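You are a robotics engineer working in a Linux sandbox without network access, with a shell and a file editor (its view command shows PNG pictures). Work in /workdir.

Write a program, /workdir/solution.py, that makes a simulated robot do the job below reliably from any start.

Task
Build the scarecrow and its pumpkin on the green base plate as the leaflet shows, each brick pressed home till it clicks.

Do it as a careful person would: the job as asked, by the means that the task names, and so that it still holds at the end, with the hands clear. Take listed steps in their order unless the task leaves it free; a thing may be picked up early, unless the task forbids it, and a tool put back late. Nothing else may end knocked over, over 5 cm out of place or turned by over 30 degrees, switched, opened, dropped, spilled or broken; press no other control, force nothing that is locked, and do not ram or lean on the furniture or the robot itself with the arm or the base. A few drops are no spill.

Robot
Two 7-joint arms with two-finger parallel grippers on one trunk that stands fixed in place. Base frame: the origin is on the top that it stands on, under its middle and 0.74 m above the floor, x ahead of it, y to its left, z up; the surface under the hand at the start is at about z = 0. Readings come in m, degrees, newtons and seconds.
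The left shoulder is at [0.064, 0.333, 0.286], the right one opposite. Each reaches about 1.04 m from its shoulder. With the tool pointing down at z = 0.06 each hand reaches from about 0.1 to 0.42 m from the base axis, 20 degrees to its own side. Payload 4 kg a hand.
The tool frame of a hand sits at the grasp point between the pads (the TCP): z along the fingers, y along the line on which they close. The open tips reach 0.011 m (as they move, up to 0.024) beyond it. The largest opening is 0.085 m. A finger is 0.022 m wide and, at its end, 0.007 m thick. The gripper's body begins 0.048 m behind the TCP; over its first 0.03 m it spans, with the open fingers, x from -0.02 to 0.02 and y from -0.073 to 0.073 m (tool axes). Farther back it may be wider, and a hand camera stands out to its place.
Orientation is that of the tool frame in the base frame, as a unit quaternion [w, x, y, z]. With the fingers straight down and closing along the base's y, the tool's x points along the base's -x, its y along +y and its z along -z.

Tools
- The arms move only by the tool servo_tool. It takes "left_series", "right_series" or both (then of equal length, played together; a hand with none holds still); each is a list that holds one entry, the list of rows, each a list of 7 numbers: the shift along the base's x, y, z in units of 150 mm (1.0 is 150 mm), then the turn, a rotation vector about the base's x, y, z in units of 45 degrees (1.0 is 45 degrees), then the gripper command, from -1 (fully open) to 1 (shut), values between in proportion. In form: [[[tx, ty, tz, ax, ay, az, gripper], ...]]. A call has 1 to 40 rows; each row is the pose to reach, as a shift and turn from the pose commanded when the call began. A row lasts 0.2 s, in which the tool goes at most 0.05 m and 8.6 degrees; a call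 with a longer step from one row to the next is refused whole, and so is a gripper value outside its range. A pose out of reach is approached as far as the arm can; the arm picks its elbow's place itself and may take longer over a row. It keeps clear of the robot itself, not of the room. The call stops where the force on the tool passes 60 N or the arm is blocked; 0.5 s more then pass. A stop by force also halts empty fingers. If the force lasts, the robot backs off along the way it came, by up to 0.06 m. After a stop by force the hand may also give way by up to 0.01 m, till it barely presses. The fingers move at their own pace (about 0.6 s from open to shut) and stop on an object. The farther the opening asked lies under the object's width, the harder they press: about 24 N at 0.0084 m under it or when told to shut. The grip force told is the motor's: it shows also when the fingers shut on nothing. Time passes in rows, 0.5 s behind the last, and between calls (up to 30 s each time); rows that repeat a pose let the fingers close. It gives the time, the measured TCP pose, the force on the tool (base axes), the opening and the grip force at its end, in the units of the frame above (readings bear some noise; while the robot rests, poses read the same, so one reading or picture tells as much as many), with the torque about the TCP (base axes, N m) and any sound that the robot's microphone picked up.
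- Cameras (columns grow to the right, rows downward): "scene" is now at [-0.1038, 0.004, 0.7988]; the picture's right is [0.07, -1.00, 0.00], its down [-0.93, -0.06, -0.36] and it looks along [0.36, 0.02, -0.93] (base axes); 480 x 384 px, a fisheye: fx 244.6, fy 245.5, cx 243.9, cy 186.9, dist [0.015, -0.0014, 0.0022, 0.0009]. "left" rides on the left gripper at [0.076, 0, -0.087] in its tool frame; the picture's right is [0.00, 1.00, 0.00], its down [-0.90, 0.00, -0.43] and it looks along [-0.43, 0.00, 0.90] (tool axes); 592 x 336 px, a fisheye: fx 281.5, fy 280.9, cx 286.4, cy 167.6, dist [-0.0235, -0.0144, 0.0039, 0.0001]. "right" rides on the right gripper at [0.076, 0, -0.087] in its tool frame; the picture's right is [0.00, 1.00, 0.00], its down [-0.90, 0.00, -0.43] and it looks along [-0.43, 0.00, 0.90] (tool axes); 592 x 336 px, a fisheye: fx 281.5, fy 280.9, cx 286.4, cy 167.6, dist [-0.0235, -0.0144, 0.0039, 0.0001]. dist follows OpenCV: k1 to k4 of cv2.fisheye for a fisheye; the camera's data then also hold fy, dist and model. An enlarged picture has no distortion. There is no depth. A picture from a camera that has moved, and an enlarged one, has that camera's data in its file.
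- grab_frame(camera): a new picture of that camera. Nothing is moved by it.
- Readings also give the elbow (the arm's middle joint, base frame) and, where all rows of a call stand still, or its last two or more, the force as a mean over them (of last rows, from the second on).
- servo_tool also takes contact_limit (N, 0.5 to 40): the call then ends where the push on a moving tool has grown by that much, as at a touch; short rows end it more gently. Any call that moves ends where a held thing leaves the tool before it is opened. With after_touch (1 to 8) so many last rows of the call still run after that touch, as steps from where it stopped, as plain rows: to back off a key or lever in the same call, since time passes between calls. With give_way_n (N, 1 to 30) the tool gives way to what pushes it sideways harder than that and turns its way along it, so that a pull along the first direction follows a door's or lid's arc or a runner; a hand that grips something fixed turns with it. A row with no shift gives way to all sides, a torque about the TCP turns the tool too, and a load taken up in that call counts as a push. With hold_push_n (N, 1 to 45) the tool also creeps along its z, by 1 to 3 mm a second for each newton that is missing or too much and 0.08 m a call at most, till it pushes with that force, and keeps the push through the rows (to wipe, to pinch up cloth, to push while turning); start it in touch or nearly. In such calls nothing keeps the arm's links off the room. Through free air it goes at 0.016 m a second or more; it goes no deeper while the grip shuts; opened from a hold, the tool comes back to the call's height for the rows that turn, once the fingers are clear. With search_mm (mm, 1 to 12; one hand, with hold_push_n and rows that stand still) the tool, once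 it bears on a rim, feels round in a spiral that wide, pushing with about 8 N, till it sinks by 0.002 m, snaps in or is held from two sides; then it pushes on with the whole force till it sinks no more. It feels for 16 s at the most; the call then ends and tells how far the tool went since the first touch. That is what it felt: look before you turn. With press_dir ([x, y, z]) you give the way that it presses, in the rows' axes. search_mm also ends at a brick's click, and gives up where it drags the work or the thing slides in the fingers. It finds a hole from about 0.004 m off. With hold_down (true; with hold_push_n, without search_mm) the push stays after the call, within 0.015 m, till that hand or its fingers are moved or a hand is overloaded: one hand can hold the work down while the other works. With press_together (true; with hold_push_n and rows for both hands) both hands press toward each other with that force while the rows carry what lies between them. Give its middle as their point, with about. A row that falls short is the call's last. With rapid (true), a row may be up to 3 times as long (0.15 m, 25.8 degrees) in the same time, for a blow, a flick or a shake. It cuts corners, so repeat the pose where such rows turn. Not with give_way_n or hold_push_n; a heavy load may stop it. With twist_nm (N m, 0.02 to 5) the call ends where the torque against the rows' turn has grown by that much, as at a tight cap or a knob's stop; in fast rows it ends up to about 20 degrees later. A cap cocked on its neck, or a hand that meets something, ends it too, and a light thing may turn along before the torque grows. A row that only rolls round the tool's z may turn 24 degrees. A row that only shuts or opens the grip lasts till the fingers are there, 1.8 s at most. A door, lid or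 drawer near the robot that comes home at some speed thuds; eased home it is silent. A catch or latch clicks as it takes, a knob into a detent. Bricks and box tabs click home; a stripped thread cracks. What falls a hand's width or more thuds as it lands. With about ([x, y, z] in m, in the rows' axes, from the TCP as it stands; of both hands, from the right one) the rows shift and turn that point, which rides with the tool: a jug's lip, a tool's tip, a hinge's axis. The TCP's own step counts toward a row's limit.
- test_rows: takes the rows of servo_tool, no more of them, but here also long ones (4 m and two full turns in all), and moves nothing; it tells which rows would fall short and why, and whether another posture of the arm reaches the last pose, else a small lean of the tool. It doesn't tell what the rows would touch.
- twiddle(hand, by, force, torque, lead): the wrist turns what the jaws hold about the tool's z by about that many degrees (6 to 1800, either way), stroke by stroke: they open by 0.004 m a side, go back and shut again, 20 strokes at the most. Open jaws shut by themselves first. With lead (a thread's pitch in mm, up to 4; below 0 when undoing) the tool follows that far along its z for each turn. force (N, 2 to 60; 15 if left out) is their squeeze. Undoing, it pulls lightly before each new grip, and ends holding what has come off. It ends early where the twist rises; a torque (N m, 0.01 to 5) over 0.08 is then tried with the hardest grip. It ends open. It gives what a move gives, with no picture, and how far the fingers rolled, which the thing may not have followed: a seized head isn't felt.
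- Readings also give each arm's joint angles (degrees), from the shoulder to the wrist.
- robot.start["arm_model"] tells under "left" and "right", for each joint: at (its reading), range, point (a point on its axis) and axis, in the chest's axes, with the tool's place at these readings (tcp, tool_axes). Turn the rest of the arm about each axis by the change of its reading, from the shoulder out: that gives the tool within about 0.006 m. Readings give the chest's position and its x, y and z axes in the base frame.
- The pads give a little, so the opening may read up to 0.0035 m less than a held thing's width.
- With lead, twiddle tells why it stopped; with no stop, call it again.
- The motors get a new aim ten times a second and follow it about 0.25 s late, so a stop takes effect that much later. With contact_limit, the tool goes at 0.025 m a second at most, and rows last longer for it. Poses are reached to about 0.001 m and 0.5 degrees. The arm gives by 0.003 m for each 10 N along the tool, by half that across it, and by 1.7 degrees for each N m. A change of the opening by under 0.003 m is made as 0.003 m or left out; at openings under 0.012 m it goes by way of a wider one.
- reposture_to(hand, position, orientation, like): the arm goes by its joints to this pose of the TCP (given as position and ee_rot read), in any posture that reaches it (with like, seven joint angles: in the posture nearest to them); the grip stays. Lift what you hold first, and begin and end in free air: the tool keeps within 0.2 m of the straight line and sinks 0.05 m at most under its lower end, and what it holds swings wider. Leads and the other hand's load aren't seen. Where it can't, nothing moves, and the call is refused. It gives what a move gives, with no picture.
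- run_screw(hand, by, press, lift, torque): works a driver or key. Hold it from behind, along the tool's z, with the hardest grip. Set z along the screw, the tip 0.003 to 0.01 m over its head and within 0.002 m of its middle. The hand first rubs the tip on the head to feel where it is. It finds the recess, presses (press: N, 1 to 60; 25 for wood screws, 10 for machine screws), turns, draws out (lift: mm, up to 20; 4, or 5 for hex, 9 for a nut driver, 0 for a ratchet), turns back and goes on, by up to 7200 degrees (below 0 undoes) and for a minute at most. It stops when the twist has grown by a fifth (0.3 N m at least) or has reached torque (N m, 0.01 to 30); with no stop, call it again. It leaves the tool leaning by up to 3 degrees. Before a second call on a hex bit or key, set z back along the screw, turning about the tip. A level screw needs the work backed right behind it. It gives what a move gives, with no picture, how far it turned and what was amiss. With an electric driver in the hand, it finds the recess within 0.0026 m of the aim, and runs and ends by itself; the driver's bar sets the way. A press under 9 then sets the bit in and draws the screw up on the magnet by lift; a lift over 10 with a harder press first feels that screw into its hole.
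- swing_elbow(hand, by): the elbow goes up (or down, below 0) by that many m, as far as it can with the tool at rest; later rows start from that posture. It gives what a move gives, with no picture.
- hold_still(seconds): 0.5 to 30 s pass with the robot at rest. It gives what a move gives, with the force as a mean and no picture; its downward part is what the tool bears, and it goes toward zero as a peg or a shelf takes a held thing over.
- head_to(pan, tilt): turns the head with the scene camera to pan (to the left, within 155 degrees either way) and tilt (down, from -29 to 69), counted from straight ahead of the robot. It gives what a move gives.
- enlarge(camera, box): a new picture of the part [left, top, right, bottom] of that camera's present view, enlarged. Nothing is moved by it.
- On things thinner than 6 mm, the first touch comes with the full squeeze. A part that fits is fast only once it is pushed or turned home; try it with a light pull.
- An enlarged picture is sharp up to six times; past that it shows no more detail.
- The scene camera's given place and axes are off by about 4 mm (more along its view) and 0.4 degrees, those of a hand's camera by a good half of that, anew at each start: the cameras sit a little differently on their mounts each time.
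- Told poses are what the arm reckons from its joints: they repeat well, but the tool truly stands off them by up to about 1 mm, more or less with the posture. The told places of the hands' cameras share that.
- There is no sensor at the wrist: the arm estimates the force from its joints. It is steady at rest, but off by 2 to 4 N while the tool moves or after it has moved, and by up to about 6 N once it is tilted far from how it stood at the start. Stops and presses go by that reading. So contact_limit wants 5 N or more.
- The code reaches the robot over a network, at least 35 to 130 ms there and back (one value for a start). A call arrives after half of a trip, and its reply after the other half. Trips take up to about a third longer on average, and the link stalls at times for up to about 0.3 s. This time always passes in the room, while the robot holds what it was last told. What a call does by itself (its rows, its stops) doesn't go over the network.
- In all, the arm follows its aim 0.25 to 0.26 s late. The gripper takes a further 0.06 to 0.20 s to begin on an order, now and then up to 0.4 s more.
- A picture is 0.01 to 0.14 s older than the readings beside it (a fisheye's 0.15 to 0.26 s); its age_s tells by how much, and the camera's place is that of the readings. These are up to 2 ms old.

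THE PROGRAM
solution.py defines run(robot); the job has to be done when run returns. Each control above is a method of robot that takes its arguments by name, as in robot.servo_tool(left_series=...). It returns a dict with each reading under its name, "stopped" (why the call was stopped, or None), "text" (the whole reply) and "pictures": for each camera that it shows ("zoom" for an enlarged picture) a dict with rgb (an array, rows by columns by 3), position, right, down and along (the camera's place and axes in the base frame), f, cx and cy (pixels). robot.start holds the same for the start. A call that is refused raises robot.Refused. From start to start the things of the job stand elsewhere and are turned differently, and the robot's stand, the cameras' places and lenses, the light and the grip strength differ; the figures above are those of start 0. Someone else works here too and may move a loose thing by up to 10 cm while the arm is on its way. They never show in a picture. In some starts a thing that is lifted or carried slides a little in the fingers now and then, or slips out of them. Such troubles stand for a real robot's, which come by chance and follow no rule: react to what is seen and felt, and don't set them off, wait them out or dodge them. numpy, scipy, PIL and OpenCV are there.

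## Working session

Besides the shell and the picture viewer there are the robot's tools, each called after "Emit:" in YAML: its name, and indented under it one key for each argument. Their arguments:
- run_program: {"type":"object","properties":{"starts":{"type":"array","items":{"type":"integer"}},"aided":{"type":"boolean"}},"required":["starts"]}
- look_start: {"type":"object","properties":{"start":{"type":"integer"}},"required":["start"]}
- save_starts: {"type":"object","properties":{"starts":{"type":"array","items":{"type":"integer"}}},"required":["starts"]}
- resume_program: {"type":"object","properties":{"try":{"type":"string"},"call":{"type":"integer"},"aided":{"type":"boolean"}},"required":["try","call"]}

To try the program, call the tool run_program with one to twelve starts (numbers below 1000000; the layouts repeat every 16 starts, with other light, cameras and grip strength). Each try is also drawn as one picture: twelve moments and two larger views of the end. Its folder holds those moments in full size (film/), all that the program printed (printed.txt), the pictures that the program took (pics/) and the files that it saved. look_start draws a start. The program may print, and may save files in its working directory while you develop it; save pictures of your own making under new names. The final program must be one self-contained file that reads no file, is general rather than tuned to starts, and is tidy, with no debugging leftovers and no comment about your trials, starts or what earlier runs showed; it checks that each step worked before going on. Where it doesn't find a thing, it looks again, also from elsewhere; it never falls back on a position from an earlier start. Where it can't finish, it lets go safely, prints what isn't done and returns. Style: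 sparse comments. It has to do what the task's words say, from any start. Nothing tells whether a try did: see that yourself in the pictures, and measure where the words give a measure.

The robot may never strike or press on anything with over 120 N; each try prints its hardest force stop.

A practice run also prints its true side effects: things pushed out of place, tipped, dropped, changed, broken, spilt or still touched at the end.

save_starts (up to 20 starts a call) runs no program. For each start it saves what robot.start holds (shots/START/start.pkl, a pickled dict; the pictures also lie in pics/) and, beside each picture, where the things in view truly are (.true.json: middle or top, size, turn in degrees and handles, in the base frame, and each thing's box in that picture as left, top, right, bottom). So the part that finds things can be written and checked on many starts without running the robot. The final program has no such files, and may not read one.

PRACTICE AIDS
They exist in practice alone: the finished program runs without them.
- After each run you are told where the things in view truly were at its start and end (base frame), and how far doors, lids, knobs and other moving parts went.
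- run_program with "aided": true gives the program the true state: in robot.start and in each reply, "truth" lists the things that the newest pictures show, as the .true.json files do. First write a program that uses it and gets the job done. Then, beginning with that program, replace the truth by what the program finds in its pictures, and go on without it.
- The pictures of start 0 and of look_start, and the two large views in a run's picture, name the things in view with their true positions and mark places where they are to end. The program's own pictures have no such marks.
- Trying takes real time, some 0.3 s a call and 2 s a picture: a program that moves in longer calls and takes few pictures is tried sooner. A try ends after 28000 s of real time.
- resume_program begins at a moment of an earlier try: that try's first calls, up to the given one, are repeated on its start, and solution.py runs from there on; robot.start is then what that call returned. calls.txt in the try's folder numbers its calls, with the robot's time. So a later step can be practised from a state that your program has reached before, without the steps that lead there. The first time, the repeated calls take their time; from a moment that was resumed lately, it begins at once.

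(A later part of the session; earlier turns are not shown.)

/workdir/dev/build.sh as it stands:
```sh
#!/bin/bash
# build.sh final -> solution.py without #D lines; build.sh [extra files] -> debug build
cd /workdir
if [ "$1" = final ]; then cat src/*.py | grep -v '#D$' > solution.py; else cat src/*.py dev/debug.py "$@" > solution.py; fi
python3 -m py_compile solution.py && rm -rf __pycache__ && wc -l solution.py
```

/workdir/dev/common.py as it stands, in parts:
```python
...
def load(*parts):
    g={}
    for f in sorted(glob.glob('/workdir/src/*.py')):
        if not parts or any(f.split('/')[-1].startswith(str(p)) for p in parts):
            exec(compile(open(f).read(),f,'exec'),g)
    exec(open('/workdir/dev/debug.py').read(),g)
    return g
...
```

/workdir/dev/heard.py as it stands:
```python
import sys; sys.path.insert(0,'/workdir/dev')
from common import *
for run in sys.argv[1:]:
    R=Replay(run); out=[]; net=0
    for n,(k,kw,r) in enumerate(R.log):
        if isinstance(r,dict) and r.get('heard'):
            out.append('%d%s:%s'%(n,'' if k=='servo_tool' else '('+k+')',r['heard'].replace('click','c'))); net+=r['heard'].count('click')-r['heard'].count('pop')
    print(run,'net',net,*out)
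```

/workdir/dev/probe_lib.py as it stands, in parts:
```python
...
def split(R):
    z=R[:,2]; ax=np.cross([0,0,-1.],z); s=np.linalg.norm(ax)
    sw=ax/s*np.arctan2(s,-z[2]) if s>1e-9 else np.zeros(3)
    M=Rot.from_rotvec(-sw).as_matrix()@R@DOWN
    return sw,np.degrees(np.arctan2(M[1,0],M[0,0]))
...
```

```bash
cd /workdir; sed -n '157,186p' runs/049_start2002/calls.txt | tr '\n' ';'; echo; sed -n '319,330p' runs/049_start2002/calls.txt | tr '\n' ';'; echo; grep -h -B6 -A8 "hips" runs/048*/log.txt | grep -A6 "dab" | cut -c1-190 | head -70
```

```text
157 257.4 s enlarge;158 258.5 s servo_tool;159 260.4 s servo_tool;160 261.4 s servo_tool;161 262.4 s servo_tool;162 263.3 s servo_tool;163 264.2 s servo_tool;164 265.8 s servo_tool;165 265.8 s enlarge;166 266.7 s servo_tool;167 268.1 s servo_tool;168 269.4 s servo_tool;169 270.6 s servo_tool;170 270.6 s test_rows;171 272.2 s servo_tool;172 273.6 s servo_tool;173 274.5 s servo_tool;174 275.4 s servo_tool;175 276.4 s servo_tool;176 277.3 s servo_tool;177 278.3 s servo_tool;178 279.2 s servo_tool;179 280.2 s servo_tool;180 281.1 s servo_tool;181 282.1 s servo_tool;182 283.0 s servo_tool;183 284.0 s servo_tool;184 284.9 s servo_tool;185 286.5 s servo_tool;186 288.4 s servo_tool;
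319 475.1 s servo_tool;320 477.0 s servo_tool;321 478.0 s servo_tool;322 478.9 s servo_tool;323 479.9 s servo_tool;324 480.8 s servo_tool;325 481.8 s servo_tool;326 482.5 s servo_tool;327 482.6 s enlarge;328 483.7 s servo_tool;329 485.1 s servo_tool;330 486.6 s servo_tool;
#140 231s   dab [0.57 0.25 3.07] 2.30
#146 237s   press 0.0:3 0.3:6 0.5:8 1.6:8 3.3:10 3.4:14 3.4:16 | side [0.60 0.60] moved [-0.40 -0.40] CLICK
#148 238s   sight miss [-0.30 -0.10 0.00 -0.60 -0.20 -0.00] slid [0.10 0.20] n1 sup [0.75 0.60] plate [0.50 0.00] [0.73 0.82]
#151 242s plan left blue 2x6 brick [122 -18 15] -> hips cost 1.78 tilt 25.10 w 47
#164 278s calibration left [-0.03 0.42 -5.01] [-0.12 0.24 0.11] worst 1.12 0.83 0.81 [187 172 141]
#164 278s plan left blue 2x6 brick [122 -18 15] -> hips cost 1.38 tilt 25.10 w 47
#170 290s   seen [-1.50 -2.74 0.31] z 0.35 lean 7.44 merit 2.04
--
#183 311s   dab [0.11 -0.53 4.54] 6.80
#188 316s   press 0.0:5 0.3:8 0.5:11 0.7:13 0.9:16 1.3:17 | side [1.40 -1.80] moved [-0.50 0.20] 
#190 318s   press 0.0:17 0.2:20 1.8:22 | side [-0.10 1.40] moved [0.10 -0.20] 
#191 319s   dwell 0
#192 319s   sight miss [-0.20 -0.20 1.70 -0.80 -0.30 0.00] slid [0.10 0.30] n1 sup [0.84 0.75] plate [0.20 0.00] [0.92 0.92]
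#213 356s   press 0.0:0 2.1:-0 4.5:-1 4.9:3 4.9:5 5.0:7 5.0:11 5.0:14 5.0:16 5.7:18 5.7:20 5.8:23 6.1:25 | side [1.10 -0.60] moved [0.60 -0.10] CLICK
--
--
#132 214s   dab [0.14 -0.02 2.82] 4.00
#135 217s   press 0.0:2 0.4:6 1.0:10 3.1:11 | side [0.60 1.30] moved [0.00 0.00] CLICK
#137 218s   sight miss [0.10 0.00 0.40 -0.30 0.50 0.20] slid [0.50 0.50] n1 sup [0.78 0.70] plate [0.20 0.10] [0.75 0.82]
#140 222s plan left blue 2x6 brick [385 475 19] -> hips cost 0.23 tilt 1.50 w 47
#146 233s   seen [1.12 2.53 -0.69] z 8.98 lean 0.09 merit 1.99
#146 233s plan left blue 2x6 brick [387 478 19] -> hips cost 0.26 tilt 0.09 w 47
#154 242s   sight miss [0.50 -0.20 44 -0.30 -0.20 -0.40] slid [0.50 0.30] n1 sup [0.80 0.89] plate [1.00 0.10] [0.85 0.86]
--
#158 247s   dab [0.37 -0.35 3.23] 5.80
#162 251s   press 0.0:4 0.2:8 0.4:13 0.6:14 1.3:18 | side [-0.40 -1.20] moved [-0.30 0.30] 
#163 252s   press 0.0:18 1.6:22 | side [-0.20 -1.30] moved [0.10 0.20] 
#164 253s   dwell 0
#165 253s   sight miss [0.00 -0.10 0.80 -0.30 -0.80 -0.10] slid [0.10 0.10] n1 sup [0.79 0.90] plate [0.40 0.20] [0.82 0.83]
#179 269s   press 0.0:0 2.0:-1 3.9:0 5.1:4 5.2:8 5.2:13 5.4:18 5.7:21 | side [1.10 0.70] moved [-0.20 -0.30] CLICK
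--
--
#167 306s   dab [0.06 -0.39 2.83] 4.90
#170 309s   press 0.0:5 0.3:9 1.8:10 3.1:15 | side [-0.30 0.80] moved [0.20 -0.10] CLICK
#172 310s   sight miss [0.20 -0.20 0.40 -0.30 -0.20 -0.00] slid [0.50 0.20] n1 sup [0.81 0.61] plate [0.60 0.00] [0.81 0.77]
#175 314s plan right blue 2x6 brick [362 82 19] -> hips cost 0.11 tilt 1.64 w 47
#181 326s   seen [-3.35 -1.27 -0.61] z 8.90 lean 0.36 merit 1.98
#181 326s plan right blue 2x6 brick [358 81 19] -> hips cost 0.14 tilt 0.36 w 47
#189 336s   sight miss [-0.70 0.50 45 0.30 -0.00 0.10] slid [1.40 0.60] n1 sup [0.81 0.85] plate [0.50 0.10] [0.83 0.85]
--
#193 340s   dab [0.19 -0.04 3.53] 7.20
#196 343s   press 0.0:6 0.4:11 0.5:17 0.3:19 | side [-0.30 0.40] moved [-0.30 -0.10] 
#197 344s   press 0.0:19 2.1:19 | side [1.10 0.30] moved [0.10 0.20] 
#198 346s   dwell 0
#199 346s   sight miss [0.10 0.10 1.30 0.60 -0.50 -0.10] slid [0.10 0.10] n1 sup [0.72 0.83] plate [0.40 0.20] [0.88 0.82]
#215 362s   press 0.0:0 2.1:0 4.2:0 4.9:4 5.0:8 5.0:13 5.4:18 5.7:20 5.9:25 6.1:31 | side [-0.50 -1.20] moved [0.30 -0.30] CLICK
--
--
#141 237s   dab [-0.03 -0.13 3.74] 5.80
#146 242s   press 0.0:5 0.3:6 0.4:8 0.5:10 2.4:12 3.3:12 | side [1.20 -1.70] moved [-0.40 0.10] CLICK
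#148 243s   sight miss [0.00 0.10 0.50 0.70 0.40 -0.10] slid [0.10 0.10] n1 sup [0.83 0.74] plate [0.30 0.10] [0.79 0.82]
#151 247s plan left blue 2x6 brick [447 142 18] -> hips cost 0.03 tilt 7.76 w 47
#157 256s   seen [-2.50 0.23 -1.04] z 0.50 lean 8.11 merit 1.97
#157 256s plan left blue 2x6 brick [445 143 17] -> hips cost 0.05 tilt 8.11 w 47
#165 266s   sight miss [0.60 0.30 46 0.00 -0.10 -0.30] slid [0.50 0.40] n1 sup [0.88 0.80] plate [0.40 0.10] [0.85 0.90]
--
#169 272s   dab [0.34 -0.21 3.68] 5.00
#176 279s   press 0.0:2 0.1:4 0.2:7 0.4:8 0.4:12 0.5:14 0.6:15 0.8:18 | side [0.50 -0.10] moved [-0.40 0.40] 
#177 280s   press 0.0:18 2.2:18 | side [1.40 -2.30] moved [0.00 0.00] 
#178 282s   dwell 0
#179 282s   sight miss [0.10 -0.00 0.90 1.30 0.20 0.10] slid [0.20 0.30] n1 sup [0.83 0.84] plate [0.30 0.00] [0.82 0.88]
#197 302s   press 0.0:0 2.3:-2 4.1:-1 4.5:2 4.6:5 4.6:7 4.5:9 4.5:12 4.6:15 4.9:16 4.9:20 5.2:22 | side [0.70 -0.70] moved [0.20 -1.40] CLICK
--
--
#188 292s   dab [0.41 0.23 3.80] 4.20
#191 295s   press 0.0:4 0.3:9 0.4:14 0.7:19 | side [0.50 -0.30] moved [-0.40 -0.30] 
#193 297s   press 0.0:19 0.1:22 2.4:22 | side [2.20 1.70] moved [-0.20 0.00] 
#194 299s   dwell 0
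#195 299s   sight miss [0.10 0.10 0.80 0.80 -0.20 -0.00] slid [0.20 0.50] n1 sup [0.80 0.88] plate [0.30 0.10] [0.84 0.84]
#198 303s plan right red 2x4 brick [314 -382 19] -> chest cost 0.49 tilt 0.00 w 47
```

```bash
cd /workdir; cat > solution.py <<'E'
def run(robot):
    s = robot.start
    print(s.get("heard"), [l[:90] for l in s["text"].split("\n") if not l.startswith(("left", "right_j", "right_el", "right_ee", "chest", "head "))])
E
```

```text
(no output)
```

Emit:
resume_program:
  try: "049_start2002"
  call: 167

```text
start 2002: the program ran to its end; ended at 268 s after 0 calls; force stops 0; side effects: none; picture: runs/052_start2002/film.png
truly, at the start (base frame, m): green base plate middle [0.323, -0.24, 0.014], turned 93.0 degrees; brown two-by-three brick middle [0.136, -0.468, 0.012], turned -3.0 degrees; brown two-by-three brick middle [0.186, -0.387, 0.012], turned -79.0 degrees; blue two-by-two brick middle [0.453, 0.035, 0.016], turned 152.0 degrees; blue two-by-two brick middle [0.374, 0.122, 0.016], turned 51.0 degrees; blue two-by-six brick middle [0.401, -0.059, 0.021], turned -129.0 degrees; red two-by-four brick middle [0.437, -0.429, 0.019], turned 178.0 degrees; red two-by-eight brick middle [0.31, -0.048, 0.021], turned 90.0 degrees; yellow two-by-two brick middle [0.344, -0.341, 0.021], turned 13.0 degrees; yellow two-by-two brick middle [0.167, -0.079, 0.012], turned -130.0 degrees; orange round brick middle [0.238, -0.075, 0.021], turned -132.0 degrees; black two-by-four building plate middle [0.331, -0.542, 0.014], turned 111.0 degrees; black two-by-two brick middle [0.246, -0.579, 0.016], turned -77.0 degrees; orange round brick middle [0.131, 0.031, 0.012], turned 46.0 degrees; scarecrow leaflet middle [0.588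, -0.165, 0.133], turned -88.0 degrees; orange t-shirt middle [0.317, -0.742, 0.033], its own corners (two of the hem, then the upper outer ends) [[0.262, -0.773, 0.006], [0.273, -0.707, 0.006], [0.298, -0.658, 0.008], [0.344, -0.766, 0.005]], the middle of its top edge [0.317, -0.68, 0.031], 21% lying open
truly, at the end (base frame, m): green base plate middle [0.322, -0.24, 0.014], turned 93.0 degrees; brown two-by-three brick middle [0.312, -0.209, 0.027], turned 3.0 degrees; brown two-by-three brick middle [0.316, -0.273, 0.027], turned 3.0 degrees; blue two-by-two brick middle [0.308, -0.273, 0.046], turned 93.0 degrees; blue two-by-six brick middle [0.306, -0.241, 0.066], turned -87.0 degrees; red two-by-four brick middle [0.437, -0.429, 0.019], turned 178.0 degrees; red two-by-eight brick middle [0.31, -0.048, 0.021], turned 90.0 degrees; yellow two-by-two brick middle [0.344, -0.341, 0.021], turned 13.0 degrees; yellow two-by-two brick middle [0.167, -0.079, 0.012], turned -130.0 degrees; orange round brick middle [0.238, -0.075, 0.021], turned -132.0 degrees; black two-by-four building plate middle [0.331, -0.542, 0.014], turned 111.0 degrees; orange round brick middle [0.131, 0.031, 0.012], turned 46.0 degrees; brick play board middle [0.325, -0.23, 0.005], turned -90.0 degrees; scarecrow leaflet middle [0.588, -0.165, 0.133], turned -88.0 degrees
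None ['time: 268.1', 'right_position: [0.3048, -0.2412, 0.0841]', 'right_wrist_force: [-0.3, 0.7, 0.2]', 'right_mean force: [-0.32, 0.59, 0.35]', 'right_wrist_torque: [-0.18, -0.01, -0.06]', 'right_width: 0.0392', 'right_grasp_force: 0.0', "right joints allow a turn about the tool's z of: [150.0, -360.0]"]
```

```bash
cd /workdir; dev/build.sh
```

```text
2507 solution.py
```

Emit:
run_program:
  starts: [2002]

```text
start 2002: the program ran to its end; ended at 639 s after 441 calls; force stops 0; side effects: none; picture: runs/053_start2002/film.png
truly, at the start (base frame, m): green base plate middle [0.323, -0.24, 0.014], turned 93.0 degrees; brown two-by-three brick middle [0.136, -0.468, 0.012], turned -3.0 degrees; brown two-by-three brick middle [0.186, -0.387, 0.012], turned -79.0 degrees; blue two-by-two brick middle [0.453, 0.035, 0.016], turned 152.0 degrees; blue two-by-two brick middle [0.374, 0.122, 0.016], turned 51.0 degrees; blue two-by-six brick middle [0.401, -0.059, 0.021], turned -129.0 degrees; red two-by-four brick middle [0.437, -0.429, 0.019], turned 178.0 degrees; red two-by-eight brick middle [0.31, -0.048, 0.021], turned 90.0 degrees; yellow two-by-two brick middle [0.344, -0.341, 0.021], turned 13.0 degrees; yellow two-by-two brick middle [0.167, -0.079, 0.012], turned -130.0 degrees; orange round brick middle [0.238, -0.075, 0.021], turned -132.0 degrees; black two-by-four building plate middle [0.331, -0.542, 0.014], turned 111.0 degrees; black two-by-two brick middle [0.246, -0.579, 0.016], turned -77.0 degrees; orange round brick middle [0.131, 0.031, 0.012], turned 46.0 degrees; scarecrow leaflet middle [0.588, -0.165, 0.133], turned -88.0 degrees; orange t-shirt middle [0.317, -0.742, 0.033], its own corners (two of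 the hem, then the upper outer ends) [[0.262, -0.773, 0.006], [0.273, -0.707, 0.006], [0.298, -0.658, 0.008], [0.344, -0.766, 0.005]], the middle of its top edge [0.317, -0.68, 0.031], 21% lying open
truly, at the end (base frame, m): green base plate middle [0.321, -0.241, 0.014], turned 93.0 degrees; brown two-by-three brick middle [0.311, -0.21, 0.027], turned 3.0 degrees; brown two-by-three brick middle [0.315, -0.274, 0.027], turned 3.0 degrees; blue two-by-two brick middle [0.303, -0.21, 0.046], turned 93.0 degrees; blue two-by-two brick middle [0.307, -0.274, 0.046], turned 93.0 degrees; blue two-by-six brick middle [0.305, -0.242, 0.066], turned -87.0 degrees; red two-by-four brick middle [0.305, -0.242, 0.085], turned 93.0 degrees; red two-by-eight brick middle [0.305, -0.242, 0.104], turned 93.0 degrees; yellow two-by-two brick middle [0.302, -0.194, 0.123], turned 3.0 degrees; yellow two-by-two brick middle [0.307, -0.29, 0.123], turned -177.0 degrees; orange round brick middle [0.305, -0.242, 0.123], turned -177.0 degrees; black two-by-four building plate middle [0.305, -0.242, 0.136], turned 93.0 degrees; black two-by-two brick middle [0.304, -0.242, 0.149], turned -87.0 degrees; orange round brick middle [0.353, -0.239, 0.027], turned 93.0 degrees
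```

```bash
cd /workdir; export OMP_NUM_THREADS=1; r=$(ls runs | tail -1); python3 dev/heard.py $r; grep -A22 "> hips" runs/$r/log.txt | cut -c1-200 | tail -30
```

```text
053_start2002 net 13 51:c 85:c 111:c 143:c 189:c 232:c 274:c 299:c 326:c 352:c 378:c 405:c 433:c
#148 243s plan right blue 2x6 brick [401 -60 20] -> hips cost 0.31 tilt 1.94 w 47
#154 262s   seen [1.25 0.34 -0.76] z 9.41 lean 0.36 merit 1.96
#154 262s plan right blue 2x6 brick [402 -59 19] -> hips cost 0.36 tilt 0.36 w 47
#162 271s   sight miss [0.90 0.50 44 -0.60 0.10 -0.40] slid [0.90 0.40] n1 sup [0.82 0.81] plate [0.50 0.20] [0.80 0.82]
#164 272s   sight miss [-0.20 -0.00 12 -0.00 0.10 -0.40] slid [0.10 0.10] n1 sup [0.77 0.82] plate [0.30 0.00] [0.82 0.81]
#166 276s   dab [0.38 0.25 3.69] 5.50
#169 278s   press 0.0:4 0.3:9 0.5:15 0.7:20 | side [-0.60 0.20] moved [-0.20 0.00] 
#170 279s   press 0.0:20 1.8:18 | side [1.80 0.60] moved [-0.20 -0.10] 
#171 281s   dwell 0
#172 281s   sight miss [0.10 -0.00 1.20 0.50 -0.10 0.00] slid [0.10 0.10] n1 sup [0.70 0.80] plate [0.40 0.10] [0.83 0.82]
#189 298s   press 0.0:0 1.3:-0 4.0:1 5.1:4 5.2:10 5.3:14 5.6:17 5.6:22 5.7:28 5.7:33 6.0:37 | side [-0.60 -1.60] moved [-0.40 0.20] CLICK
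#190 299s   felt -0.55
#191 301s plan right red 2x4 brick [436 -428 17] -> chest cost 0.35 tilt 13.86 w 47
#197 313s   seen [0.73 -1.48 0.20] z 0.00 lean 14.20 merit 1.93
#197 313s plan right red 2x4 brick [437 -430 17] -> chest cost 0.36 tilt 14.20 w 47
#205 326s   sight miss [-0.90 0.30 45 -0.30 0.10 0.40] slid [0.80 0.30] n1 sup [0.77 0.82] plate [0.50 0.10] [0.79 0.80]
#207 328s   sight miss [-0.40 0.20 11 -0.10 0.30 0.20] slid [0.20 0.30] n1 sup [0.75 0.84] plate [0.70 0.00] [0.78 0.77]
#209 331s   dab [-0.04 0.14 3.24] 6.10
#212 333s   press 0.0:5 0.1:11 0.3:16 0.5:18 | side [-0.50 0.50] moved [-0.20 0.00] 
#213 334s   press 0.0:18 1.9:20 | side [0.60 0.40] moved [-0.20 -0.40] 
#214 336s   dwell 0
#215 336s   sight miss [0.00 0.10 1.20 0.40 -0.20 -0.00] slid [0.10 0.20] n1 sup [0.74 0.82] plate [0.60 0.40] [0.78 0.80]
#232 353s   press 0.0:0 1.9:-1 4.0:0 4.8:4 4.8:8 4.9:14 5.5:18 5.5:21 5.7:27 5.8:32 6.1:37 | side [-1.10 0.90] moved [0.10 -0.10] CLICK
#233 354s   felt -0.78
#234 356s plan right red 2x8 brick [311 -49 19] -> arms cost 0.01 tilt 0.00 w 47
```

```bash
cd /workdir; cat > solution.py <<'E'
def run(robot):
    s = robot.start
    print(s.get("heard"), s["right_position"], s["right_wrist_force"], [l for l in s["text"].split("\n") if "heard" in l])
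E
```

```text
(no output)
```

Emit:
resume_program:
  try: "049_start2002"
  call: 166

```text
start 2002: the program ran to its end; ended at 267 s after 0 calls; force stops 0; side effects: scarecrow is still touched; picture: runs/054_start2002/film.png
truly, at the start (base frame, m): green base plate middle [0.323, -0.24, 0.014], turned 93.0 degrees; brown two-by-three brick middle [0.136, -0.468, 0.012], turned -3.0 degrees; brown two-by-three brick middle [0.186, -0.387, 0.012], turned -79.0 degrees; blue two-by-two brick middle [0.453, 0.035, 0.016], turned 152.0 degrees; blue two-by-two brick middle [0.374, 0.122, 0.016], turned 51.0 degrees; blue two-by-six brick middle [0.401, -0.059, 0.021], turned -129.0 degrees; red two-by-four brick middle [0.437, -0.429, 0.019], turned 178.0 degrees; red two-by-eight brick middle [0.31, -0.048, 0.021], turned 90.0 degrees; yellow two-by-two brick middle [0.344, -0.341, 0.021], turned 13.0 degrees; yellow two-by-two brick middle [0.167, -0.079, 0.012], turned -130.0 degrees; orange round brick middle [0.238, -0.075, 0.021], turned -132.0 degrees; black two-by-four building plate middle [0.331, -0.542, 0.014], turned 111.0 degrees; black two-by-two brick middle [0.246, -0.579, 0.016], turned -77.0 degrees; orange round brick middle [0.131, 0.031, 0.012], turned 46.0 degrees; scarecrow leaflet middle [0.588, -0.165, 0.133], turned -88.0 degrees; orange t-shirt middle [0.317, -0.742, 0.033], its own corners (two of the hem, then the upper outer ends) [[0.262, -0.773, 0.006], [0.273, -0.707, 0.006], [0.298, -0.658, 0.008], [0.344, -0.766, 0.005]], the middle of its top edge [0.317, -0.68, 0.031], 21% lying open
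truly, at the end (base frame, m): green base plate middle [0.322, -0.24, 0.014], turned 93.0 degrees; brown two-by-three brick middle [0.316, -0.273, 0.027], turned 3.0 degrees; blue two-by-two brick middle [0.308, -0.273, 0.046], turned 93.0 degrees; blue two-by-six brick middle [0.306, -0.241, 0.066], turned -87.0 degrees; red two-by-four brick middle [0.437, -0.429, 0.019], turned 178.0 degrees; red two-by-eight brick middle [0.31, -0.048, 0.021], turned 90.0 degrees; yellow two-by-two brick middle [0.344, -0.341, 0.021], turned 13.0 degrees; yellow two-by-two brick middle [0.167, -0.079, 0.012], turned -130.0 degrees; orange round brick middle [0.238, -0.075, 0.021], turned -132.0 degrees; black two-by-four building plate middle [0.331, -0.542, 0.014], turned 111.0 degrees; orange round brick middle [0.131, 0.031, 0.012], turned 46.0 degrees; brick play board middle [0.325, -0.23, 0.005], turned -90.0 degrees; scarecrow leaflet middle [0.588, -0.165, 0.133], turned -88.0 degrees
None [0.3057, -0.241, 0.0842] [1.6, -1.2, 8.5] []
```

Emit:
resume_program:
  try: "049_start2002"
  call: 325

```text
start 2002: the program ran to its end; ended at 482 s after 0 calls; force stops 0; side effects: scarecrow is still touched; picture: runs/055_start2002/film.png
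truly, at the start (base frame, m): green base plate middle [0.323, -0.24, 0.014], turned 93.0 degrees; brown two-by-three brick middle [0.136, -0.468, 0.012], turned -3.0 degrees; brown two-by-three brick middle [0.186, -0.387, 0.012], turned -79.0 degrees; blue two-by-two brick middle [0.453, 0.035, 0.016], turned 152.0 degrees; blue two-by-two brick middle [0.374, 0.122, 0.016], turned 51.0 degrees; blue two-by-six brick middle [0.401, -0.059, 0.021], turned -129.0 degrees; red two-by-four brick middle [0.437, -0.429, 0.019], turned 178.0 degrees; red two-by-eight brick middle [0.31, -0.048, 0.021], turned 90.0 degrees; yellow two-by-two brick middle [0.344, -0.341, 0.021], turned 13.0 degrees; yellow two-by-two brick middle [0.167, -0.079, 0.012], turned -130.0 degrees; orange round brick middle [0.238, -0.075, 0.021], turned -132.0 degrees; black two-by-four building plate middle [0.331, -0.542, 0.014], turned 111.0 degrees; black two-by-two brick middle [0.246, -0.579, 0.016], turned -77.0 degrees; orange round brick middle [0.131, 0.031, 0.012], turned 46.0 degrees; scarecrow leaflet middle [0.588, -0.165, 0.133], turned -88.0 degrees; orange t-shirt middle [0.317, -0.742, 0.033], its own corners (two of the hem, then the upper outer ends) [[0.262, -0.773, 0.006], [0.273, -0.707, 0.006], [0.298, -0.658, 0.008], [0.344, -0.766, 0.005]], the middle of its top edge [0.317, -0.68, 0.031], 21% lying open
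truly, at the end (base frame, m): green base plate middle [0.322, -0.24, 0.014], turned 93.0 degrees; brown two-by-three brick middle [0.312, -0.209, 0.027], turned 3.0 degrees; brown two-by-three brick middle [0.316, -0.273, 0.027], turned 3.0 degrees; blue two-by-two brick middle [0.304, -0.209, 0.046], turned 93.0 degrees; blue two-by-six brick middle [0.306, -0.241, 0.066], turned -87.0 degrees; red two-by-four brick middle [0.306, -0.241, 0.085], turned 93.0 degrees; red two-by-eight brick middle [0.31, -0.048, 0.021], turned 90.0 degrees; yellow two-by-two brick middle [0.344, -0.341, 0.021], turned 13.0 degrees; yellow two-by-two brick middle [0.167, -0.079, 0.012], turned -130.0 degrees; orange round brick middle [0.238, -0.075, 0.021], turned -132.0 degrees; black two-by-four building plate middle [0.331, -0.542, 0.014], turned 111.0 degrees; orange round brick middle [0.131, 0.031, 0.012], turned 46.0 degrees; brick play board middle [0.325, -0.23, 0.005], turned -90.0 degrees; scarecrow leaflet middle [0.588, -0.165, 0.133], turned -88.0 degrees
click [0.3061, -0.2409, 0.1032] [1.7, 1.8, 23.6] ['heard: click']
```

```bash
cd /workdir; cat solution.py; grep -n "listen" src/*.py; python3 - <<'E'
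import pickle,glob,collections
c=collections.Counter(); keys={}
for f in glob.glob('/workdir/runs/04[5-8]*/calls.pkl')+glob.glob('/workdir/runs/053*/calls.pkl'):
    with open(f,'rb') as h:
        while True:
            try: k,kw,r=pickle.load(h)
            except EOFError: break
            if isinstance(r,dict):
                keys.setdefault(k,set()).update(r)
                if r.get('heard') or 'heard' in r.get('text',''): c[k,r.get('heard')]+=1
print(c); print({k:sorted(v) for k,v in keys.items() if k in('enlarge','test_rows')})
E
```

```text
def run(robot):
    s = robot.start
    print(s.get("heard"), s["right_position"], s["right_wrist_force"], [l for l in s["text"].split("\n") if "heard" in l])
src/30_motion.py:179:    def listen(self, reply):
src/30_motion.py:232:            self.reply = self.ear.listen(self.robot.servo_tool(**self.series(path[:count]), **options))
src/30_motion.py:317:        self.ear.listen(self.reply)
Counter({('servo_tool', 'click'): 301, ('servo_tool', 'thud'): 2})
{'test_rows': ['every row is in reach', 'pictures', 'stopped', 'text'], 'enlarge': ['0.46 times; it has an f, cx and cy of its own', '0.75 times; it has an f, cx and cy of its own', '0.80 times; it has an f, cx and cy of its own', '0.83 times; it has an f, cx and cy of its own', '0.84 times; it has an f, cx and cy of its own', '1.26 times; it has an f, cx and cy of its own', '1.33 times; it has an f, cx and cy of its own', '1.34 times; it has an f, cx and cy of its own', '1.37 times; it has an f, cx and cy of its own', '1.38 times; it has an f, cx and cy of its own', '1.39 times; it has an f, cx and cy of its own', '1.40 times; it has an f, cx and cy of its own', '1.41 times; it has an f, cx and cy of its own', '1.42 times; it has an f, cx and cy of its own', '1.43 times;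 it has an f, cx and cy of its own', '1.47 times; it has an f, cx and cy of its own', '1.48 times; it has an f, cx and cy of its own', '1.49 times; it has an f, cx and cy of its own', '1.50 times; it has an f, cx and cy of its own', '1.51 times; it has an f, cx and cy of its own', '1.52 times; it has an f, cx and cy of its own', '1.53 times; it has an f, cx and cy of its own', '1.54 times; it has an f, cx and cy of its own', '1.55 times; it has an f, cx and cy of its own', '1.56 times; it has an f, cx and cy of its own', '1.57 times; it has an f, cx and cy of its own', '1.58 times; it has an f, cx and cy of its own', '1.59 times; it has an f, cx and cy of its own', '1.60 times; it has an f, cx and cy of its own', '1.61 times; it has an f, cx and cy of its own', '1.62 times; it has an f, cx and cy of its own', '1.63 times; it has an f, cx and cy of its own', '1.65 times; it has an f, cx and cy of its own', '1.66 times; it has an f, cx and cy of its own', '1.67 times; it has an f, cx and cy of its own', '1.68 times; it has an f, cx and cy of its own', '1.69 times; it has an f, cx and cy of its own', '1.70 times; it has an f, cx and cy of its own', '1.71 times; it has an f, cx and cy of its own', '1.72 times; it has an f, cx and cy of its own', '1.73 times; it has an f, cx and cy of its own', '1.74 times; it has an f, cx and cy of its own', '1.75 times; it has an f, cx and cy of its own', '1.76 times; it has an f, cx and cy of its own', '1.77 times; it has an f, cx and cy of its own', '1.78 times; it has an f, cx and cy of its own', '1.79 times; it has an f, cx and cy of its own', '1.80 times; it has an f, cx and cy of its own', '1.81 times; it has an f, cx and cy of its own', '1.82 times; it has an f, cx and cy of its own', '1.83 times; it has an f, cx and cy of its own',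 '1.84 times; it has an f, cx and cy of its own', '1.85 times; it has an f, cx and cy of its own', '1.86 times; it has an f, cx and cy of its own', '1.87 times; it has an f, cx and cy of its own', '1.88 times; it has an f, cx and cy of its own', '1.89 times; it has an f, cx and cy of its own', '1.90 times; it has an f, cx and cy of its own', '1.91 times; it has an f, cx and cy of its own', '1.92 times; it has an f, cx and cy of its own', '1.93 times; it has an f, cx and cy of its own', '1.94 times; it has an f, cx and cy of its own', '1.95 times; it has an f, cx and cy of its own', '1.96 times; it has an f, cx and cy of its own', '1.97 times; it has an f, cx and cy of its own', '1.98 times; it has an f, cx and cy of its own', '1.99 times; it has an f, cx and cy of its own', '2.00 times; it has an f, cx and cy of its own', '2.01 times; it has an f, cx and cy of its own', '2.02 times; it has an f, cx and cy of its own', '2.03 times; it has an f, cx and cy of its own', '2.04 times; it has an f, cx and cy of its own', '2.05 times; it has an f, cx and cy of its own', '2.06 times; it has an f, cx and cy of its own', '2.07 times; it has an f, cx and cy of its own', '2.08 times; it has an f, cx and cy of its own', '2.09 times; it has an f, cx and cy of its own', '2.10 times; it has an f, cx and cy of its own', '2.11 times; it has an f, cx and cy of its own', '2.12 times; it has an f, cx and cy of its own', '2.13 times; it has an f, cx and cy of its own', '2.14 times; it has an f, cx and cy of its own', '2.15 times; it has an f, cx and cy of its own', '2.16 times; it has an f, cx and cy of its own', '2.17 times; it has an f, cx and cy of its own', '2.18 times; it has an f, cx and cy of its own', '2.19 times; it has an f, cx and cy of its own', '2.20 times; it has an f, cx and cy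 of its own', '2.21 times; it has an f, cx and cy of its own', '2.22 times; it has an f, cx and cy of its own', '2.23 times; it has an f, cx and cy of its own', '2.24 times; it has an f, cx and cy of its own', '2.25 times; it has an f, cx and cy of its own', '2.26 times; it has an f, cx and cy of its own', '2.27 times; it has an f, cx and cy of its own', '2.28 times; it has an f, cx and cy of its own', '2.29 times; it has an f, cx and cy of its own', '2.30 times; it has an f, cx and cy of its own', '2.31 times; it has an f, cx and cy of its own', '2.32 times; it has an f, cx and cy of its own', '2.33 times; it has an f, cx and cy of its own', '2.34 times; it has an f, cx and cy of its own', '2.35 times; it has an f, cx and cy of its own', '2.36 times; it has an f, cx and cy of its own', '2.37 times; it has an f, cx and cy of its own', '2.38 times; it has an f, cx and cy of its own', '2.39 times; it has an f, cx and cy of its own', '2.40 times; it has an f, cx and cy of its own', '2.41 times; it has an f, cx and cy of its own', '2.42 times; it has an f, cx and cy of its own', '2.43 times; it has an f, cx and cy of its own', '2.44 times; it has an f, cx and cy of its own', '2.45 times; it has an f, cx and cy of its own', '2.46 times; it has an f, cx and cy of its own', '2.47 times; it has an f, cx and cy of its own', '2.48 times; it has an f, cx and cy of its own', '2.49 times; it has an f, cx and cy of its own', '2.50 times; it has an f, cx and cy of its own', '2.51 times; it has an f, cx and cy of its own', '2.52 times; it has an f, cx and cy of its own', '2.53 times; it has an f, cx and cy of its own', '2.54 times; it has an f, cx and cy of its own', '2.55 times; it has an f, cx and cy of its own', '2.56 times; it has an f, cx and cy of its own', '2.57 times; it has an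 f, cx and cy of its own', '2.59 times; it has an f, cx and cy of its own', '2.60 times; it has an f, cx and cy of its own', '2.61 times; it has an f, cx and cy of its own', '2.62 times; it has an f, cx and cy of its own', '2.63 times; it has an f, cx and cy of its own', '2.64 times; it has an f, cx and cy of its own', '2.65 times; it has an f, cx and cy of its own', '2.66 times; it has an f, cx and cy of its own', '2.67 times; it has an f, cx and cy of its own', '2.68 times; it has an f, cx and cy of its own', '2.69 times; it has an f, cx and cy of its own', '2.70 times; it has an f, cx and cy of its own', '2.71 times; it has an f, cx and cy of its own', '2.72 times; it has an f, cx and cy of its own', '2.73 times; it has an f, cx and cy of its own', '2.74 times; it has an f, cx and cy of its own', '2.75 times; it has an f, cx and cy of its own', '2.76 times; it has an f, cx and cy of its own', '2.77 times; it has an f, cx and cy of its own', '2.78 times; it has an f, cx and cy of its own', '2.79 times; it has an f, cx and cy of its own', '2.80 times; it has an f, cx and cy of its own', '2.81 times; it has an f, cx and cy of its own', '2.82 times; it has an f, cx and cy of its own', '2.83 times; it has an f, cx and cy of its own', '2.84 times; it has an f, cx and cy of its own', '2.85 times; it has an f, cx and cy of its own', '2.86 times; it has an f, cx and cy of its own', '2.87 times; it has an f, cx and cy of its own', '2.88 times; it has an f, cx and cy of its own', '2.89 times; it has an f, cx and cy of its own', '2.90 times; it has an f, cx and cy of its own', '2.91 times; it has an f, cx and cy of its own', '2.92 times; it has an f, cx and cy of its own', '2.93 times; it has an f, cx and cy of its own', '2.94 times; it has an f, cx and cy of its own', '2.97 times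; it has an f, cx and cy of its own', '2.98 times; it has an f, cx and cy of its own', '2.99 times; it has an f, cx and cy of its own', '3.00 times; it has an f, cx and cy of its own', '3.01 times; it has an f, cx and cy of its own', '3.02 times; it has an f, cx and cy of its own', '3.03 times; it has an f, cx and cy of its own', '3.04 times; it has an f, cx and cy of its own', '3.05 times; it has an f, cx and cy of its own', '3.06 times; it has an f, cx and cy of its own', '3.07 times; it has an f, cx and cy of its own', '3.08 times; it has an f, cx and cy of its own', '3.09 times; it has an f, cx and cy of its own', '3.10 times; it has an f, cx and cy of its own', '3.11 times; it has an f, cx and cy of its own', '3.12 times; it has an f, cx and cy of its own', '3.13 times; it has an f, cx and cy of its own', '3.14 times; it has an f, cx and cy of its own', '3.15 times; it has an f, cx and cy of its own', '3.16 times; it has an f, cx and cy of its own', '3.17 times; it has an f, cx and cy of its own', '3.18 times; it has an f, cx and cy of its own', '3.19 times; it has an f, cx and cy of its own', '3.20 times; it has an f, cx and cy of its own', '3.21 times; it has an f, cx and cy of its own', '3.22 times; it has an f, cx and cy of its own', '3.23 times; it has an f, cx and cy of its own', '3.24 times; it has an f, cx and cy of its own', '3.25 times; it has an f, cx and cy of its own', '3.26 times; it has an f, cx and cy of its own', '3.27 times; it has an f, cx and cy of its own', '3.28 times; it has an f, cx and cy of its own', '3.29 times; it has an f, cx and cy of its own', '3.30 times; it has an f, cx and cy of its own', '3.32 times; it has an f, cx and cy of its own', '3.33 times; it has an f, cx and cy of its own', '3.34 times; it has an f, cx and cy of its own',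 '3.35 times; it has an f, cx and cy of its own', '3.36 times; it has an f, cx and cy of its own', '3.37 times; it has an f, cx and cy of its own', '3.38 times; it has an f, cx and cy of its own', '3.39 times; it has an f, cx and cy of its own', '3.40 times; it has an f, cx and cy of its own', '3.41 times; it has an f, cx and cy of its own', '3.43 times; it has an f, cx and cy of its own', '3.46 times; it has an f, cx and cy of its own', '3.50 times; it has an f, cx and cy of its own', '3.52 times; it has an f, cx and cy of its own', '3.59 times; it has an f, cx and cy of its own', '3.60 times; it has an f, cx and cy of its own', '3.63 times; it has an f, cx and cy of its own', '3.65 times; it has an f, cx and cy of its own', '3.70 times; it has an f, cx and cy of its own', '3.71 times; it has an f, cx and cy of its own', '3.74 times; it has an f, cx and cy of its own', '3.76 times; it has an f, cx and cy of its own', '3.80 times; it has an f, cx and cy of its own', '3.81 times; it has an f, cx and cy of its own', '3.91 times; it has an f, cx and cy of its own', '4.16 times; it has an f, cx and cy of its own', '4.27 times; it has an f, cx and cy of its own', '4.32 times; it has an f, cx and cy of its own', '4.36 times; it has an f, cx and cy of its own', '4.37 times; it has an f, cx and cy of its own', '4.76 times; it has an f, cx and cy of its own', '4.81 times; it has an f, cx and cy of its own', '4.82 times; it has an f, cx and cy of its own', '4.85 times; it has an f, cx and cy of its own', 'pictures', 'stopped', 'text']}
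```

Emit:
resume_program:
  try: "049_start2002"
  call: 168

```text
start 2002: the program ran to its end; ended at 269 s after 0 calls; force stops 0; side effects: none; picture: runs/056_start2002/film.png
truly, at the start (base frame, m): green base plate middle [0.323, -0.24, 0.014], turned 93.0 degrees; brown two-by-three brick middle [0.136, -0.468, 0.012], turned -3.0 degrees; brown two-by-three brick middle [0.186, -0.387, 0.012], turned -79.0 degrees; blue two-by-two brick middle [0.453, 0.035, 0.016], turned 152.0 degrees; blue two-by-two brick middle [0.374, 0.122, 0.016], turned 51.0 degrees; blue two-by-six brick middle [0.401, -0.059, 0.021], turned -129.0 degrees; red two-by-four brick middle [0.437, -0.429, 0.019], turned 178.0 degrees; red two-by-eight brick middle [0.31, -0.048, 0.021], turned 90.0 degrees; yellow two-by-two brick middle [0.344, -0.341, 0.021], turned 13.0 degrees; yellow two-by-two brick middle [0.167, -0.079, 0.012], turned -130.0 degrees; orange round brick middle [0.238, -0.075, 0.021], turned -132.0 degrees; black two-by-four building plate middle [0.331, -0.542, 0.014], turned 111.0 degrees; black two-by-two brick middle [0.246, -0.579, 0.016], turned -77.0 degrees; orange round brick middle [0.131, 0.031, 0.012], turned 46.0 degrees; scarecrow leaflet middle [0.588, -0.165, 0.133], turned -88.0 degrees; orange t-shirt middle [0.317, -0.742, 0.033], its own corners (two of the hem, then the upper outer ends) [[0.262, -0.773, 0.006], [0.273, -0.707, 0.006], [0.298, -0.658, 0.008], [0.344, -0.766, 0.005]], the middle of its top edge [0.317, -0.68, 0.031], 21% lying open
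truly, at the end (base frame, m): green base plate middle [0.322, -0.24, 0.014], turned 93.0 degrees; brown two-by-three brick middle [0.312, -0.209, 0.027], turned 3.0 degrees; brown two-by-three brick middle [0.316, -0.273, 0.027], turned 3.0 degrees; blue two-by-two brick middle [0.308, -0.273, 0.046], turned 93.0 degrees; blue two-by-six brick middle [0.306, -0.241, 0.066], turned -87.0 degrees; red two-by-four brick middle [0.437, -0.429, 0.019], turned 178.0 degrees; red two-by-eight brick middle [0.31, -0.048, 0.021], turned 90.0 degrees; yellow two-by-two brick middle [0.344, -0.341, 0.021], turned 13.0 degrees; yellow two-by-two brick middle [0.167, -0.079, 0.012], turned -130.0 degrees; orange round brick middle [0.238, -0.075, 0.021], turned -132.0 degrees; black two-by-four building plate middle [0.331, -0.542, 0.014], turned 111.0 degrees; orange round brick middle [0.131, 0.031, 0.012], turned 46.0 degrees; brick play board middle [0.325, -0.23, 0.005], turned -90.0 degrees; scarecrow leaflet middle [0.588, -0.165, 0.133], turned -88.0 degrees
None [0.3045, -0.2413, 0.1288] [-0.3, -0.2, 0.0] []
```

```bash
cd /workdir; ls; wc -l src/*.py; cat dev/build.sh
```

```text
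dev
pics
runs
shots
solution.py
src
start0
   304 src/10_base.py
    60 src/15_hand.py
   152 src/20_vision.py
   208 src/25_finding.py
    70 src/27_things.py
   332 src/30_motion.py
   152 src/40_world.py
   332 src/50_planning.py
   393 src/60_crew.py
   280 src/70_job.py
   173 src/80_run.py
  2456 total
#!/bin/bash
# build.sh final -> solution.py without #D lines; build.sh [extra files] -> debug build
cd /workdir
if [ "$1" = final ]; then cat src/*.py | grep -v '#D$' > solution.py; else cat src/*.py dev/debug.py "$@" > solution.py; fi
python3 -m py_compile solution.py && rm -rf __pycache__ && wc -l solution.py
```

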